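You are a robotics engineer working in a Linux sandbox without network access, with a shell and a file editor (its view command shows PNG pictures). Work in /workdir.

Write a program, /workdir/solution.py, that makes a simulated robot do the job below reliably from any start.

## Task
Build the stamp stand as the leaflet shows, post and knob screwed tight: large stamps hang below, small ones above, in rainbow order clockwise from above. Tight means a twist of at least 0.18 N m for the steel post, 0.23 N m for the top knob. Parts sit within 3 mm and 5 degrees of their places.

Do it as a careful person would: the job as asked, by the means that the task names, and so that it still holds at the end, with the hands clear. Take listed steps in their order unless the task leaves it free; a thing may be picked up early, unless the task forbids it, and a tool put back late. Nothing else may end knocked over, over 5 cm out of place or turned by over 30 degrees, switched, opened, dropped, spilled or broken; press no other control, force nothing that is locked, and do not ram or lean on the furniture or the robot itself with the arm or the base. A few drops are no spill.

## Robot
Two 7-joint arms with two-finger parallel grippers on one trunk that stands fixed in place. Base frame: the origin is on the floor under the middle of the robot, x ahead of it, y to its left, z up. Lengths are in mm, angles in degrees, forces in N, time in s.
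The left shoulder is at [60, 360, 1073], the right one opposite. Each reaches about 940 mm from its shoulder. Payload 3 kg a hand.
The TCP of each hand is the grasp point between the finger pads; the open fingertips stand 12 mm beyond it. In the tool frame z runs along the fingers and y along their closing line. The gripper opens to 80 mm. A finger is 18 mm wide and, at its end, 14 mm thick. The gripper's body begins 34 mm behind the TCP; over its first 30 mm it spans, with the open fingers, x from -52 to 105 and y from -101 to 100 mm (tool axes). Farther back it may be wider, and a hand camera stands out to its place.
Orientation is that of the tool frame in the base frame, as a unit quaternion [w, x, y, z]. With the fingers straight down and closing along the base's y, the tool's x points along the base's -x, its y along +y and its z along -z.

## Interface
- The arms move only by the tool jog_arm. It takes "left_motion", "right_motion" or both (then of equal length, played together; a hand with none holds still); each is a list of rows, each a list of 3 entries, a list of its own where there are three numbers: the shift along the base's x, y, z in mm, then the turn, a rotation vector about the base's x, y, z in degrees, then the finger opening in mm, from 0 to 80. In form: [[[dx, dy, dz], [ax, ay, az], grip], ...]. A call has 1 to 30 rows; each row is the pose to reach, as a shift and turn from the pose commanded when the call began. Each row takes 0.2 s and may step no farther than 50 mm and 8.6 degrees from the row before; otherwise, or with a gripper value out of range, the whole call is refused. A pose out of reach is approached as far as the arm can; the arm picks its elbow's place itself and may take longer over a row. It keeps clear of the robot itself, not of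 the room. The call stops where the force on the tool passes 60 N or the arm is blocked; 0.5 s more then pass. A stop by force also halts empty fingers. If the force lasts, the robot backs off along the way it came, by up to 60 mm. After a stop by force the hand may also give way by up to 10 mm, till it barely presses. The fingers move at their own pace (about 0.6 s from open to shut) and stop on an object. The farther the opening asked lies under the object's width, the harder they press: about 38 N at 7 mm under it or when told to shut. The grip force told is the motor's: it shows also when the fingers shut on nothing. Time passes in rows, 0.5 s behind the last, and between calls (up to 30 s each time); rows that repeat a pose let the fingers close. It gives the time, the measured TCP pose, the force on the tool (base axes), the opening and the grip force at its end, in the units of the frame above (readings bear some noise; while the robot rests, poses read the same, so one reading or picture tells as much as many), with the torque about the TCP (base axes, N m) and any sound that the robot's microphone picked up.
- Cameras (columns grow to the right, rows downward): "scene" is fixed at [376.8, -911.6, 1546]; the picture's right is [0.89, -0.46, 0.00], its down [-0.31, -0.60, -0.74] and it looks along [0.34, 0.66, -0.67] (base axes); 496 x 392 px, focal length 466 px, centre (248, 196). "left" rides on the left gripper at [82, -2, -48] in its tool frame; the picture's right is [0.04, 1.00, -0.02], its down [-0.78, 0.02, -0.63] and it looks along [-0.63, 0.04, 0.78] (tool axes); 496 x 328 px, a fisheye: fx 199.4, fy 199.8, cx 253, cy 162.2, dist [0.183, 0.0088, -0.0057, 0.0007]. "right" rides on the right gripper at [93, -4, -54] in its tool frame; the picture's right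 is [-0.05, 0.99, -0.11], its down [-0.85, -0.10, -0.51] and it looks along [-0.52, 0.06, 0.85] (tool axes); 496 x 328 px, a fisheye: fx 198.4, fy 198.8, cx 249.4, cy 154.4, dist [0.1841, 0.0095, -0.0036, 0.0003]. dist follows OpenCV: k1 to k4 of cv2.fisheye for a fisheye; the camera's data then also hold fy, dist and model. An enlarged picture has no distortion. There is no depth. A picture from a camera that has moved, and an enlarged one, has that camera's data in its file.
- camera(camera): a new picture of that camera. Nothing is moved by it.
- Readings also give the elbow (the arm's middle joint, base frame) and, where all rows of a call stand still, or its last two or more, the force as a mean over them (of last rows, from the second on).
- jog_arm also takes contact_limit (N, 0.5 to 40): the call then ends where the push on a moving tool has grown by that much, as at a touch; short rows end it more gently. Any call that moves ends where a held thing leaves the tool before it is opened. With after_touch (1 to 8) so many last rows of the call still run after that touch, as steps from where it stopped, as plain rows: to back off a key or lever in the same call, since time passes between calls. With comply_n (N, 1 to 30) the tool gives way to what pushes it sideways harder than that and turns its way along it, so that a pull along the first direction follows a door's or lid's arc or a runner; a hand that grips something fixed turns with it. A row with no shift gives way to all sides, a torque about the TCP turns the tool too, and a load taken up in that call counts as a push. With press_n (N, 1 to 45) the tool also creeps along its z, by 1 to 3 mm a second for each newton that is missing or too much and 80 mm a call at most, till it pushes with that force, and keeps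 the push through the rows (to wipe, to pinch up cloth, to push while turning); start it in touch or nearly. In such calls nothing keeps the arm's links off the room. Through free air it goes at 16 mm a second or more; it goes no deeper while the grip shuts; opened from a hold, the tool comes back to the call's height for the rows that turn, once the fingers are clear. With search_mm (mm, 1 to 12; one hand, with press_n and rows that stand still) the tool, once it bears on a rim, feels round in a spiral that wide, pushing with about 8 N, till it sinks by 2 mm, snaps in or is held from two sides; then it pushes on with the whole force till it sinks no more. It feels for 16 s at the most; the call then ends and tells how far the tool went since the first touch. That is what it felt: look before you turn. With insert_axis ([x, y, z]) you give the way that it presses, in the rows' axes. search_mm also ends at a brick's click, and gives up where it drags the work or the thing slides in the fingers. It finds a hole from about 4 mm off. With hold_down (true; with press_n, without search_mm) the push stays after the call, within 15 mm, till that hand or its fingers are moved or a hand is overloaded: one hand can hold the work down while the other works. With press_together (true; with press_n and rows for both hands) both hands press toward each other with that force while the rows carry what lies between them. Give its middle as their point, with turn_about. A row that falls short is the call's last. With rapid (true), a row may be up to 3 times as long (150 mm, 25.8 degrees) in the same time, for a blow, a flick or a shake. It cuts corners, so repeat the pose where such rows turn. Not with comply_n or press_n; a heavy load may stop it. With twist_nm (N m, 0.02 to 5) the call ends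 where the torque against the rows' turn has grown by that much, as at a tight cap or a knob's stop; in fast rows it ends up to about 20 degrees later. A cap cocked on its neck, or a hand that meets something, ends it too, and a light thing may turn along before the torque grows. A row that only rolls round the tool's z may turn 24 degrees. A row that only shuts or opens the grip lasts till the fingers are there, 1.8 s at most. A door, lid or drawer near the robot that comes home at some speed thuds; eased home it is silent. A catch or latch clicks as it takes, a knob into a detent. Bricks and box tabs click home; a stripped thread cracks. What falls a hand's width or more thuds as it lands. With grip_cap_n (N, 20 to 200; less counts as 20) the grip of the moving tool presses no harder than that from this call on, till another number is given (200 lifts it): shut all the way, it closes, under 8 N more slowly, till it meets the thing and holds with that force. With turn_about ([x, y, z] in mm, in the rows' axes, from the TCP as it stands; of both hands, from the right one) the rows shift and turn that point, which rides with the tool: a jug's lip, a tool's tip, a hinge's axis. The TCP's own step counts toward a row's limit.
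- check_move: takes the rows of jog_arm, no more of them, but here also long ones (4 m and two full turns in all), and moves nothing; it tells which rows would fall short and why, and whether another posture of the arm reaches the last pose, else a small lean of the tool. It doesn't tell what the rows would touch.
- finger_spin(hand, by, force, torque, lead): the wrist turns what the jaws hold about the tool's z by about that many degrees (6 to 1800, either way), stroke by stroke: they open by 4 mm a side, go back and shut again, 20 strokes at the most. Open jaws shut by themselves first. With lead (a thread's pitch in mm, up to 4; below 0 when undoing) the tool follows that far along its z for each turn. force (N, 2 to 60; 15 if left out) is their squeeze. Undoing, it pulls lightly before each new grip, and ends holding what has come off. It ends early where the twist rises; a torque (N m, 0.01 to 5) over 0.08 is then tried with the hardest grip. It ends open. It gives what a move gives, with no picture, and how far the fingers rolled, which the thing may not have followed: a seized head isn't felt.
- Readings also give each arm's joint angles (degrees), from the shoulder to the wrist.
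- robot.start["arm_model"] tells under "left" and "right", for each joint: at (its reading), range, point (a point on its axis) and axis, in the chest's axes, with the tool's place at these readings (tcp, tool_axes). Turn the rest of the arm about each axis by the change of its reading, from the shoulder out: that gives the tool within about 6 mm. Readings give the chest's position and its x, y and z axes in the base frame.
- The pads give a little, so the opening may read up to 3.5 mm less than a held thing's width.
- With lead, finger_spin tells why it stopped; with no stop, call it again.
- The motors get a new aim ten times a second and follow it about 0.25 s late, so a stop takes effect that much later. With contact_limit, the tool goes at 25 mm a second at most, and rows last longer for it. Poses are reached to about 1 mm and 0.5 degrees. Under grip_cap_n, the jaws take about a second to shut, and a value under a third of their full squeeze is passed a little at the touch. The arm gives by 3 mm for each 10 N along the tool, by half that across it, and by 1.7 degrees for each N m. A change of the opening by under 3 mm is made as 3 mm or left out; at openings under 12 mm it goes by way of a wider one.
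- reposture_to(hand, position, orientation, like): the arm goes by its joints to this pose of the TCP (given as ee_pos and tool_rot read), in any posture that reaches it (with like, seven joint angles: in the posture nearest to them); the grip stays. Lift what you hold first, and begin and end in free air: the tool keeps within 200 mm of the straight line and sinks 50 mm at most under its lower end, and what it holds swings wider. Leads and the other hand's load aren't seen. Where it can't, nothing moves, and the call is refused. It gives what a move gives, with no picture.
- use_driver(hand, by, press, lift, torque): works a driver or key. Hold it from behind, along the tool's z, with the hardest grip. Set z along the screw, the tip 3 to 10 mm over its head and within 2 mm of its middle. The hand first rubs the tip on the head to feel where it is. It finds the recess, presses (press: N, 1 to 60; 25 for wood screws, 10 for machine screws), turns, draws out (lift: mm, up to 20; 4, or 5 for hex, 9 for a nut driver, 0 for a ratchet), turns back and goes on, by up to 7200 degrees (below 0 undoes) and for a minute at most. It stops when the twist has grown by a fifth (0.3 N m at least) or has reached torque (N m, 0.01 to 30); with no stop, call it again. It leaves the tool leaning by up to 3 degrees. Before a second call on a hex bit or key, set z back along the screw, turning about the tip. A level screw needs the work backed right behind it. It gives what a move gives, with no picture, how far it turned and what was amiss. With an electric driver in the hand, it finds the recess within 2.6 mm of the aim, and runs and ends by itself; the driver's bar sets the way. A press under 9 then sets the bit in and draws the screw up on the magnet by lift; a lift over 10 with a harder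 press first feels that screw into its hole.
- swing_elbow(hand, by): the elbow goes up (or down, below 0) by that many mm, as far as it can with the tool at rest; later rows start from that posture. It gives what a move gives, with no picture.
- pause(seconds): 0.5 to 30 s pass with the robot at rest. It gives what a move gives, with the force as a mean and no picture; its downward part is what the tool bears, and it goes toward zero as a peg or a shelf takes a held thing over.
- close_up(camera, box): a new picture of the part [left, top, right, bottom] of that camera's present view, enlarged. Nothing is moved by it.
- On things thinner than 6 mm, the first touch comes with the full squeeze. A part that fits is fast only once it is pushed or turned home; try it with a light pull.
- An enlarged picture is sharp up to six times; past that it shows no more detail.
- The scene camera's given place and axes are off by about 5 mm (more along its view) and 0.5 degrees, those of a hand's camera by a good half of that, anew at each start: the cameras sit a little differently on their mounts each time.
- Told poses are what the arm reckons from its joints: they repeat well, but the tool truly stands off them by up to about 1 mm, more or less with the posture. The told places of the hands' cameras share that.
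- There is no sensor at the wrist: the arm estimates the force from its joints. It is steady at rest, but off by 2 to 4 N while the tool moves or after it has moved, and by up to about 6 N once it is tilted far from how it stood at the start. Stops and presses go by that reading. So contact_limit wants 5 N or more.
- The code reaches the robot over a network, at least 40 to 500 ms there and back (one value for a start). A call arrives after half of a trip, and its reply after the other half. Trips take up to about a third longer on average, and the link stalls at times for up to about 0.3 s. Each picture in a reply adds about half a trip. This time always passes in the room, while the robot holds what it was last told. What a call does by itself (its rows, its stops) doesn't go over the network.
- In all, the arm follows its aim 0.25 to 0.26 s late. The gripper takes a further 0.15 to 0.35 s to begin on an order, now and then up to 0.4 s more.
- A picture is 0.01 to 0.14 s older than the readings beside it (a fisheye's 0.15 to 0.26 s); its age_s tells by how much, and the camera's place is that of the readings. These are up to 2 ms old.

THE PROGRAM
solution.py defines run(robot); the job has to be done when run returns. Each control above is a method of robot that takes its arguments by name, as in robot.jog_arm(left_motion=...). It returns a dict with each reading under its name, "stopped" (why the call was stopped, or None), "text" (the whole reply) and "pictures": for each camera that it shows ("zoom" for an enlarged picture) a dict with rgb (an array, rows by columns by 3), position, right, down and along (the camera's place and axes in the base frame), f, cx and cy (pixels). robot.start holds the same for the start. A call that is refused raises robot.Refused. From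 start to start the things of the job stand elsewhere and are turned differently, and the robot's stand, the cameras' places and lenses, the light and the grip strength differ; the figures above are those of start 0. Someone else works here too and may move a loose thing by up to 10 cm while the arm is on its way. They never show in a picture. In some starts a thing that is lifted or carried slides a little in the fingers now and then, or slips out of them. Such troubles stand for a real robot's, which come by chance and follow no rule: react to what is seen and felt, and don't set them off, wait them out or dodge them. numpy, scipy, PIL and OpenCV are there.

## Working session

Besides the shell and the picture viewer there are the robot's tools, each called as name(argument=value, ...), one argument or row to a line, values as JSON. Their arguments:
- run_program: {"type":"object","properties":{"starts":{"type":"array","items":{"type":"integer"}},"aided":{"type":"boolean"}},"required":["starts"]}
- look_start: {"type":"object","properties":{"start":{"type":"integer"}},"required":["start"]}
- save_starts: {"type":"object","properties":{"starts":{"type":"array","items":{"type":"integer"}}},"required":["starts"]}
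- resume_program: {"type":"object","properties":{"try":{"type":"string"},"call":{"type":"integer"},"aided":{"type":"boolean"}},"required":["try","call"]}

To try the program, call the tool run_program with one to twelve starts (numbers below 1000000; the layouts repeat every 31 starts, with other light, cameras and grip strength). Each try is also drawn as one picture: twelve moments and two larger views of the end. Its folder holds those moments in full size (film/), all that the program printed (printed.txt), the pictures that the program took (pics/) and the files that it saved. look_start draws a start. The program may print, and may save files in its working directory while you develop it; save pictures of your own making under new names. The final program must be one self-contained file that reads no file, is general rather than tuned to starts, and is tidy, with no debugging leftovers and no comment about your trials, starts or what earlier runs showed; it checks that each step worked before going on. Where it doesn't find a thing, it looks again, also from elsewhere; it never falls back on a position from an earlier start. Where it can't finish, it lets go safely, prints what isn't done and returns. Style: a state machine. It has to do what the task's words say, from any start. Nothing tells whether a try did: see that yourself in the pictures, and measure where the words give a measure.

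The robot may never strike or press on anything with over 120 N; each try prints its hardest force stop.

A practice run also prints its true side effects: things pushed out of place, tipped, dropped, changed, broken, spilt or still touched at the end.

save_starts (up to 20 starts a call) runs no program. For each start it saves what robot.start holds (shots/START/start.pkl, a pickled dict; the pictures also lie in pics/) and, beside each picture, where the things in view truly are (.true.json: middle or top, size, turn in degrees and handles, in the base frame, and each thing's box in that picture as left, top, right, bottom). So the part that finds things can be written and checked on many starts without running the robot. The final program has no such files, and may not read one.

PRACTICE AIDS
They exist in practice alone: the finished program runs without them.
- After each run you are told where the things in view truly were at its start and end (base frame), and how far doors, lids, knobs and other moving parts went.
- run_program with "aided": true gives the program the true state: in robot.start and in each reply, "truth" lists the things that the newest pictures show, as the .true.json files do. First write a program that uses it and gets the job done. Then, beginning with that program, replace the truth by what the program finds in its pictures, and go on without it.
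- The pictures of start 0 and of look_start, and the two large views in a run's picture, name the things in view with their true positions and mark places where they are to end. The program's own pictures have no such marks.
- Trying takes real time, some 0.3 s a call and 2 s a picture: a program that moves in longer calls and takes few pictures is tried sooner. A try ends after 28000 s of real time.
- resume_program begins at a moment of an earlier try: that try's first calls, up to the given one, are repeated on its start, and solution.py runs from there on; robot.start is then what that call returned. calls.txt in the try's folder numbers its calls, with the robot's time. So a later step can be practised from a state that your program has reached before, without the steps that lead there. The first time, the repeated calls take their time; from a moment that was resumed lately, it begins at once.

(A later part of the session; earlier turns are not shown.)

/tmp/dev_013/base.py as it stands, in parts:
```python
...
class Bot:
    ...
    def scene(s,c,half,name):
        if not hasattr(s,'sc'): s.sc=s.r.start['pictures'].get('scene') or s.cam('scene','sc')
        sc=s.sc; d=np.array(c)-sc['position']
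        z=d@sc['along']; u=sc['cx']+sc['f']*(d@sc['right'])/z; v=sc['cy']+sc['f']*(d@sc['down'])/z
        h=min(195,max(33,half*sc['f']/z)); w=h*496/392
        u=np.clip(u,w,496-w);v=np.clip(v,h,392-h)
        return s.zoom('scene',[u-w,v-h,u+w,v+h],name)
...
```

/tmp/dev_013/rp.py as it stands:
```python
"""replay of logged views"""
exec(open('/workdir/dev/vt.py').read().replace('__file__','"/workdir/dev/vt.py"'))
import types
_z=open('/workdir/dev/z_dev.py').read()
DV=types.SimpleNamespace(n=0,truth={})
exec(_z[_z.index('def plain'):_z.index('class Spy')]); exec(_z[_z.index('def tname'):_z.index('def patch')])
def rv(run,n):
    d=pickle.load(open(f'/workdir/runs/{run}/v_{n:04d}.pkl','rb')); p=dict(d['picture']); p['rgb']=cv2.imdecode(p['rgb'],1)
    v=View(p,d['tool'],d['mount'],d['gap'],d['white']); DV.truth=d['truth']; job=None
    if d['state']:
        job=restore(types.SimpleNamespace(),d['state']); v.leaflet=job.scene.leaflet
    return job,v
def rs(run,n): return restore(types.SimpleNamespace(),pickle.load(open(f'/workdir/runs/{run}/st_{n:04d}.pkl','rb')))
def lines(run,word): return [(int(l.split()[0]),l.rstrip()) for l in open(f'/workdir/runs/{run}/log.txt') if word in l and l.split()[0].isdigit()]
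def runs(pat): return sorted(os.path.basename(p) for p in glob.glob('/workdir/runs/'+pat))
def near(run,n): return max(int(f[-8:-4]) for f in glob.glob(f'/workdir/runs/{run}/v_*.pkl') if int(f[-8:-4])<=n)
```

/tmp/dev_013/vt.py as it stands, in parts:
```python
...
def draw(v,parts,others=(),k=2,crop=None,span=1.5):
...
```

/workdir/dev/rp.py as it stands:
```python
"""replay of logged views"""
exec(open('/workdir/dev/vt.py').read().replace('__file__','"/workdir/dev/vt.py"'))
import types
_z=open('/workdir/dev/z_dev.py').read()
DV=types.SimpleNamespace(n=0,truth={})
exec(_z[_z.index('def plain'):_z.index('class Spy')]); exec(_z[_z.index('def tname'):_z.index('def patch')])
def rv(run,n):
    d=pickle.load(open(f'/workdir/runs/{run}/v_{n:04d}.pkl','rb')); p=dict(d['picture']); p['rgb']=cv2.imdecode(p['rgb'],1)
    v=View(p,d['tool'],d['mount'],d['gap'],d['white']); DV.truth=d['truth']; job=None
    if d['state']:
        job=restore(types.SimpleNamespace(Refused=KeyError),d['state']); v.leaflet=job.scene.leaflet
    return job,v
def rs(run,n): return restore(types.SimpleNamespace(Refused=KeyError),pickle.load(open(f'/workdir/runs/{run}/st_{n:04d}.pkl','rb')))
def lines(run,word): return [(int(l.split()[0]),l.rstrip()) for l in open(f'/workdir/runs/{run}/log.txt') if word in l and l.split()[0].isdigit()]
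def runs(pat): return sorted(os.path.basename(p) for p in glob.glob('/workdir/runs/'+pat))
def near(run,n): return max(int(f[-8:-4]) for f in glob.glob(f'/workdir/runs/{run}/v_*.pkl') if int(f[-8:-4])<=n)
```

```bash
cd /workdir/dev && grep -n "def draw" -A12 vt.py; sed -n '/^class Outline/,/^def fit_mount/p' b_vision.py; cat > /tmp/s3.py <<'E'
exec(open('/workdir/dev/rp.py').read())
ims=[]
for r,n in (('043_start51',374),('043_start20',near('043_start20',395))):
    job,v=rv(r,n); ims.append(cv2.resize(draw(v,job.scene.stand[-3:]),(700,600)))
cv2.imwrite('/tmp/m.png',np.hstack(ims))
E
python3 /tmp/s3.py
```

```text
29:def draw(v,parts,others=(),k=2,crop=None,span=1.5):
30-    im=cv2.resize(np.clip(v.rgb*1.4,0,255).astype('uint8'),None,fx=k,fy=k,interpolation=cv2.INTER_CUBIC)
31-    for p in parts:
32-        o=Outline(p,v,[*parts,*others])
33-        if not len(o.local): continue
34-        o.find_edges(span)
35-        for u,hit in zip(v.project(o.points()),o.hits()):
36-            cv2.circle(im,tuple(int(x) for x in (u*k-0.5)*16),16,(0,255,0) if hit else (255,0,255),-1,cv2.LINE_AA,4)
37-    if crop:
38-        c=v.project(parts[0].centre)*k; im=cv2.getRectSubPix(im,(crop,crop),tuple(map(float,np.round(c))))
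39-    return im[::-1,::-1]
40-def show(ims,cols,out='/tmp/m.png'):
41-    ims=list(ims)
class Outline:
    """The visible outline of a part in one view, as points that ride with the part."""

    def __init__(self, part, view, others=()):
        self.part, self.view = part, view
        pieces = [piece_outline(part, index, view) for index in range(len(SHAPES[part.kind]))]
        points, normals = (np.concatenate(columns) for columns in zip(*pieces))
        owner = np.repeat(np.arange(len(pieces)), [len(p) for p, _ in pieces])
        material = np.array([m for m, _ in SHAPES[part.kind]])[owner]
        pixels = view.project(points)
        depth = view.focal / view.pixels_per_mm(points)
        rays, eye = view.rays(pixels + normals), view.eye

        def unhidden(other):
            local_eye, local_rays, free = apply(inverse(other.T), eye), rays @ other.T[:3, :3], True
            for index, (stuff, *size) in enumerate(other.cylinders()):
                entry = ray_entry(local_eye, local_rays, *size)
                alike = (material == stuff) & (stuff != "paint" or other.colour == part.colour)
                hidden = (entry < depth) | (np.isfinite(entry) & alike)
                free = free & (~hidden | ((owner == index) & (other is part)))
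            return free

        own = unhidden(part)
        keep = own & view.sees(points) & (depth > 20)
        for other in others:
            if str(other) != str(part) and keep.any() and overlap_in_view(part, other, eye):
                keep &= unhidden(other)
        self.share = keep.sum() / max(own.sum(), 1)
        self.local = apply(inverse(part.T), points[keep]) / part.scale
        self.normals, self.material, self.owner = normals[keep], material[keep], owner[keep]
        self.edges, self.found = pixels[keep], np.zeros(keep.sum(), bool)

    def points(self):
        return apply(self.part.T, self.local * self.part.scale)

    def strength(self, pixels):
        """How much each pixel (last axes: outline point, xy) looks like the edge expected there.

        A disc shines when it is seen from low down.
        """
        view, normals = self.view, self.normals
        shine = 60 * ("disc" in self.part.kind and LOW_SIGHT < view.elevation(self.part.origin) < 0.5)
        sideways = normals[:, ::-1] * [1, -1]
        inner, outer = (sum(sample(view.rgb, pixels + side * normals + k * sideways) for k in (-1.2, 0, 1.2)) / 3
                        for side in (-0.9, 0.9))
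        step = norm(outer - inner)
        black, paint = self.material == "black", self.material == "paint"
        step[..., black] = ((outer - inner).sum(-1) / np.sqrt(3) * (inner.mean(-1) < 115 + shine))[..., black]
        if paint.any():
            within, beyond = (view.tint(pixels + side * normals, self.part.hues) for side in (-2.5, 2.5))
            step[..., paint] *= ((within > 0.27) & (within > beyond + 0.12))[..., paint]
        return np.maximum(step, 0)

    def find_edges(self, reach):
        """Looks for the picture's edge within `reach` mm of each outline point."""
        if not len(self.local):
            return
        reach = np.clip(reach * self.view.pixels_per_mm(self.part.centre), 2.0, 30.0)
        offsets = np.arange(-np.ceil(reach) - 0.5, np.ceil(reach) + 0.6, 0.5)
        pixels = self.view.project(self.points())
        strength = self.strength(pixels + offsets[:, None, None] * self.normals)
        before, here, after = strength[:-2], strength[1:-1], strength[2:]
        peaks = (here >= before) & (here > after) & (here > 7)
        rating = peaks * np.sqrt(here) * np.exp(-0.5 * (offsets[1:-1, None] / reach) ** 2)
        best = rating.argmax(0), np.arange(len(pixels))
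        bend = np.minimum(before[best] - 2 * here[best] + after[best], -1e-6)
        offset = offsets[1:-1][best[0]] + np.clip(0.25 * (before[best] - after[best]) / bend, -0.25, 0.25)
        self.edges, self.found = pixels + offset[:, None] * self.normals, peaks[best]

    def misses(self, points=None, camera=None):
        """The distances, in pixels, from the outline to the edges that were found."""
        pixels = self.view.project(self.points() if points is None else points, camera)
        return ((pixels - self.edges) * self.normals).sum(1)[self.found]

    def hits(self):
        """For each outline point, whether the picture has its edge right there."""
        hits = self.found.copy()
        hits[self.found] = abs(self.misses()) < max(1.0, 0.6 * self.view.pixels_per_mm(self.part.centre))
        return hits

    def in_the_dark(self):
        """For each outline point, whether it is black or rubber against a dark ground, where no edge need show."""
        beyond = sample(self.view.rgb, self.view.project(self.points()) + 3 * self.normals)
        rubber = (self.material == "wood") & (self.local[:, 2] < 2)
        return ((self.material == "black") | rubber) & (beyond.mean(-1) < 75)


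def borne_out(outlines):
    """The share of the outlines that the pictures confirm."""
    hits, dark = (np.concatenate(column) for column in zip(*((o.hits(), o.in_the_dark()) for o in outlines)))
    return float(hits.sum() / (len(hits) - 0.7 * (dark & ~hits).sum()))


def overlap_in_view(a, b, eye):
    spread = sum(np.arcsin(min(1.0, np.hypot(p.radius, p.height / 2) / norm(p.centre - eye))) for p in (a, b))
    return angle_between(a.centre - eye, b.centre - eye) < np.degrees(spread)


def robust_step(misses, spreads, tolerance, so_far):
    """The change of parameters that best removes the misses; `spreads` weigh against large changes."""
    base = misses(np.zeros(len(spreads)))
    slopes = np.column_stack([(misses(0.01 * e) - base) / 0.01 for e in np.eye(len(spreads))])
    prior, change = np.diag(1 / np.square(spreads)), np.zeros(len(spreads))
    for width in (3 * tolerance, 2 * tolerance, tolerance, tolerance, tolerance):
        weighted = slopes.T / (1 + ((base + slopes @ change) / width) ** 2) ** 2
        change = -np.linalg.solve(weighted @ slopes + prior, weighted @ base + prior @ so_far)
    return change


def slide(direction):
    return np.r_[direction, 0, 0, 0, 0]


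def pivot(axis):
    return np.r_[0, 0, 0, axis, 0]


GROW = np.r_[0, 0, 0, 0, 0, 0, 0.01]
ON_DESK = (slide(X), slide(Y))


def fit(parts, views, freedoms=ON_DESK, others=(), reach=4.0):
    """Moves the parts, as one body and in the given ways, onto their edges in the views.

    Returns the share of the visible outline that the pictures bear out, or 0 if little is visible.
    """
    freedoms, total = np.array(freedoms), np.zeros(len(freedoms))
    for span in [r for r in (reach, reach * 0.7, reach * 0.45, reach * 0.25) if r > 1.2] + [1.2, 0.8]:
        outlines = [Outline(part, view, (*parts, *others)) for part in parts for view in views]
        outlines = [o for o in outlines if len(o.local) > 5]
        if sum(o.share for o in outlines) < 0.2:
            parts[0].score = 0.0
            return 0.0
        for outline in outlines:
            outline.find_edges(span)
        if not len(freedoms):
            break
        centre, base = parts[0].centre, parts[0].origin

        def moved(points, change):
            step = change @ freedoms
            return (base + (points - base) * (1 + step[6]) - centre) @ turn(step[3:6]).T + centre + step[:3]

        tolerance = max(0.6, 0.3 * span * np.mean([o.view.pixels_per_mm(centre) for o in outlines]))
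        change = robust_step(lambda c: np.concatenate([o.misses(moved(o.points(), c)) for o in outlines]),
                             np.full(len(freedoms), 5.0), tolerance, total)
        total += change
        step = change @ freedoms
        for part in parts:
            part.T = pose(moved(part.origin, change), turn(step[3:6]) @ part.T[:3, :3])
            part.scale *= 1 + step[6]
    parts[0].score = borne_out(outlines)
    return parts[0].score


def fit_mount(part, views, others):
```

View /tmp/m.png

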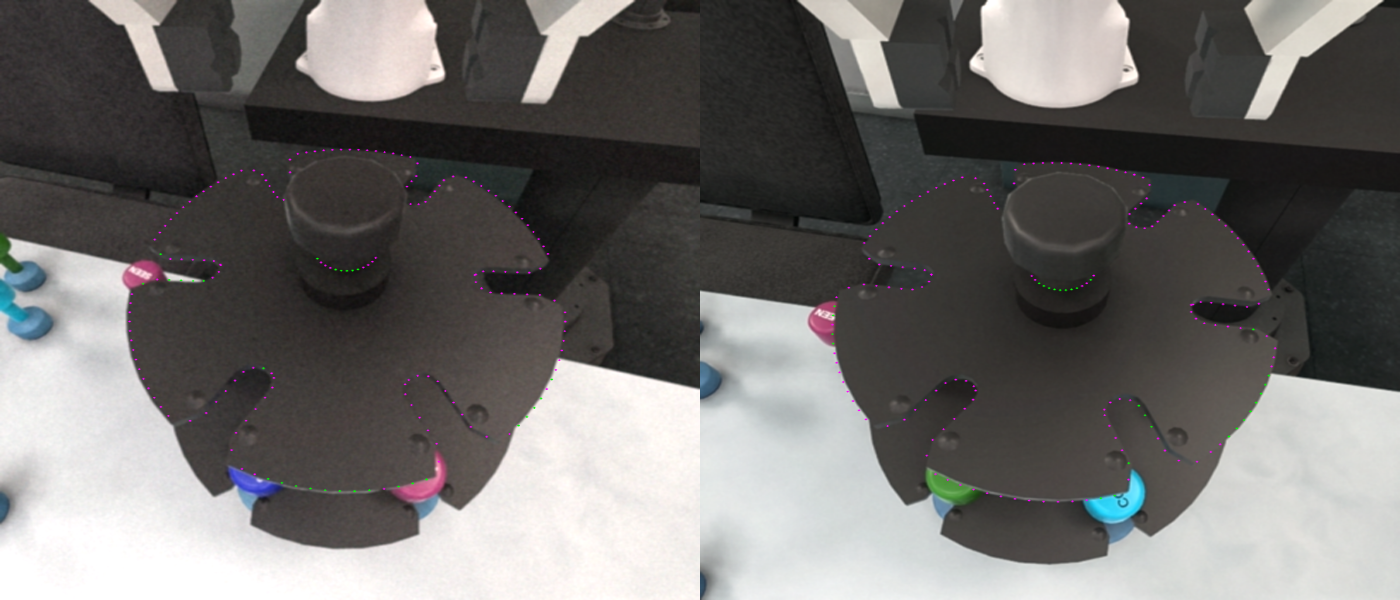

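```bash
cd /workdir/dev && grep -h "CHECK" ../runs/043_start{27,53,54,58}/log.txt | cut -c1-330 | awk '!s[substr($0,12,120)]++' | head -12; grep -h "force" ../runs/043_start20/log.txt | grep -v contact_limit | grep -v twist | cut -c1-300
```

```text
 124   180 CHECK large disc left
 205   371 CHECK large purple stamp right
 226   403 CHECK large red stamp right
 229   404    CHECK right hand would fall short: row 12, 13 (row 12: joint 1 at its end (1 is at the shoulder); short by 20.0 mm and 1.0 degrees; another posture of the arm reaches the last pose) [-88.4, -76.6, 84.8, 138.2, 78.3, 109.0, 2.3]
 252   446 CHECK large blue stamp right
 282   503    CHECK left hand would fall short: row 20, 21, 22, 23, 24, 25, 26 (row 20: the arm would meet the other arm; short by 7.0 mm and 0.0 degrees; no clear posture reaches the last pose from here; it does with the tool turned by [-12.0, 25.0, -11.0] degrees about the base axes) [-53.2, -38.1, 26.3, 144.1, 16.4, 71.8, -37
 286   507    CHECK left hand would fall short: row 22, 23, 24, 25, 26, 27 (row 22: the arm would meet the other arm; short by 40.0 mm and 1.0 degrees; no clear posture reaches the last pose from here; it does with the tool turned by [-12.0, 25.0, -10.0] degrees about the base axes) [13.1, -30.1, -26.9, 130.5, -13.4, 76.9, -7.3]
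 289   508    CHECK left hand would fall short: row 23, 24, 25, 26, 27 (row 23: the arm would meet the other arm; short by 31.0 mm and 0.0 degrees; no clear posture reaches the last pose from here; it does with the tool turned by [-10.0, 11.0, -3.0] degrees about the base axes) [13.1, -30.1, -26.9, 130.6, -13.4, 76.9, -7.4]
 296   512    CHECK left hand would fall short: row 20, 21, 22, 23, 24, 25, 26, 27 (row 20: the arm would meet the other arm; short by 42.0 mm and 2.0 degrees; no clear posture reaches the last pose from here) [13.0, -30.2, -26.8, 130.6, -13.4, 76.9, -7.4]
 303   517    CHECK left hand would fall short: row 21, 22, 23, 24, 25, 26, 27 (row 21: the arm would meet the other arm; short by 16.0 mm and 1.0 degrees; no clear posture reaches the last pose from here) [13.0, -30.2, -26.8, 130.6, -13.4, 76.9, -7.4]
 330   553 CHECK large yellow stamp right
 353   592 CHECK large orange stamp left
```

```bash
cd /workdir/dev && W=200 ./lg 043_start58 336 360 a | grep -v "stand .* False" | head -60
```

```text
 336 557 . l 1 [370.2,-249.4,929] F [-1.4,0.1,-1.5] Mz 0.14 gap 28.4 0.0 q [ 20 48 56 92 -43 64 -67] 
 337 558 . l 1 [370.1,-249.4,928.9] F [-1.2,0.2,-1.8] Mz 0.14 gap 36.4 0.1 q [ 20 48 56 92 -43 64 -67] 
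 338 560 . l 6 [370,-249.6,988.4] F [-0.6,-0.2,-2] Mz 0.07 gap 36.4 0.0 q [ 19 44 58 89 -39 70 -69] 
 338 560 REMEASURE post left
 340 566 . l 27 [400.1,499.8,1114.6] F [-1,1.6,-0.3] Mz 0.22 gap 36.4 0.1 q [-54 -39 27 144 18 72 -38] 
 342 571 . r 21 [400.4,-313.2,948.4] F [0.4,0.7,1] Mz 0.04 gap 34.4 0.0 q [ -53 -49 66 159 51 61 -140] 
 344 572 stand large disc True 0.89 el 0.73 moved [0.1 1.4 0.1] 0.3 err [ 0.4 0. -0.6] tilt 0 yaw 153.0 dyaw -0.3
 344 572 CHOOSE post right
 344 572 plan turn 0 (large orange stamp,left,30,60,(3.5)) cpu 0.3
 344 572 FETCH large orange stamp right
 346 577 . r 15 [400.1,-743.2,1114.6] F [-0.4,0.1,0.5] Mz 0.01 gap 34.4 0.1 q [-131 -32 71 120 32 74 -72] 
 347 580 . r 0 (hand,right) (position,[400.1,-743.2,1114.6]) (orientation,[0,0,1,0]) (like,[-48.43426189139785,-38,0,145,0,72,-48.43426189139785]) [400.6,-743.3,1114.6] F [-0.9,-0.6,0.9] Mz 0.02 gap 3
 348 580 CHECK left hand would fall short: row 19,20,21,22,23,24,25,26 (row 19: the arm would meet the other arm; short by 5.0 mm and 0.0 degrees; no clear posture reaches the last pose from here; it 
 350 582 . l 3 [449.9,499.9,1170] F [-0.9,0.1,-2] Mz 0.05 gap 36.4 0.1 q [-56 -31 29 130 15 78 -33] 
 351 584 . l 0 (hand,left) (position,[449.9,499.9,1170]) (orientation,[0,0,1,0]) (like,[19.734813359049184,-38,0,145,0,72,19.734813359049184]) [450,499.7,1169.8] F [-2.2,1.8,-1.6] Mz 0.1 gap 36.4 0.1 
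 352 584 CHECK left hand would fall short: row 20,21,22,23,24,25,26,27 (row 20: the arm would meet the other arm; short by 4.0 mm and 0.0 degrees; no clear posture reaches the last pose from here; it 
 352 584 TROUBLE NoWay(the left arm has no way to the large orange stamp) 
 352 584 RECOVER large orange stamp left
 354 586 CHOOSE large orange stamp left
 354 586 plan turn 0 (large orange stamp,left,15,72,(4.6)) cpu 0.3
 354 586 FETCH large orange stamp left
 355 586 CHECK left hand would fall short: row 21,22,23,24,25,26,27 (row 21: the arm would meet the other arm; short by 8.0 mm and 0.0 degrees; no clear posture reaches the last pose from here; it doe
 357 588 . l 1 [450,499.7,1170] F [-2,1.5,-1.6] Mz 0.11 gap 36.4 0.1 q [ 13 -30 -27 131 -14 77 -7] 
 358 588 . l 0 (hand,left) (position,[450,499.7,1170]) (orientation,[0,0,1,0]) (like,[19.704090033162647,-38,0,145,0,72,19.704090033162647]) [450,499.7,1170] F [-2.1,1.7,-1.5] Mz 0.11 gap 36.4 0.0 q [
 359 588 CHECK left hand would fall short: row 21,22,23,24,25,26,27 (row 21: the arm would meet the other arm; short by 8.0 mm and 0.0 degrees; no clear posture reaches the last pose from here; it doe
 359 588 TROUBLE NoWay(the left arm has no way to the large orange stamp) 
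 359 588 RECOVER large orange stamp left
```

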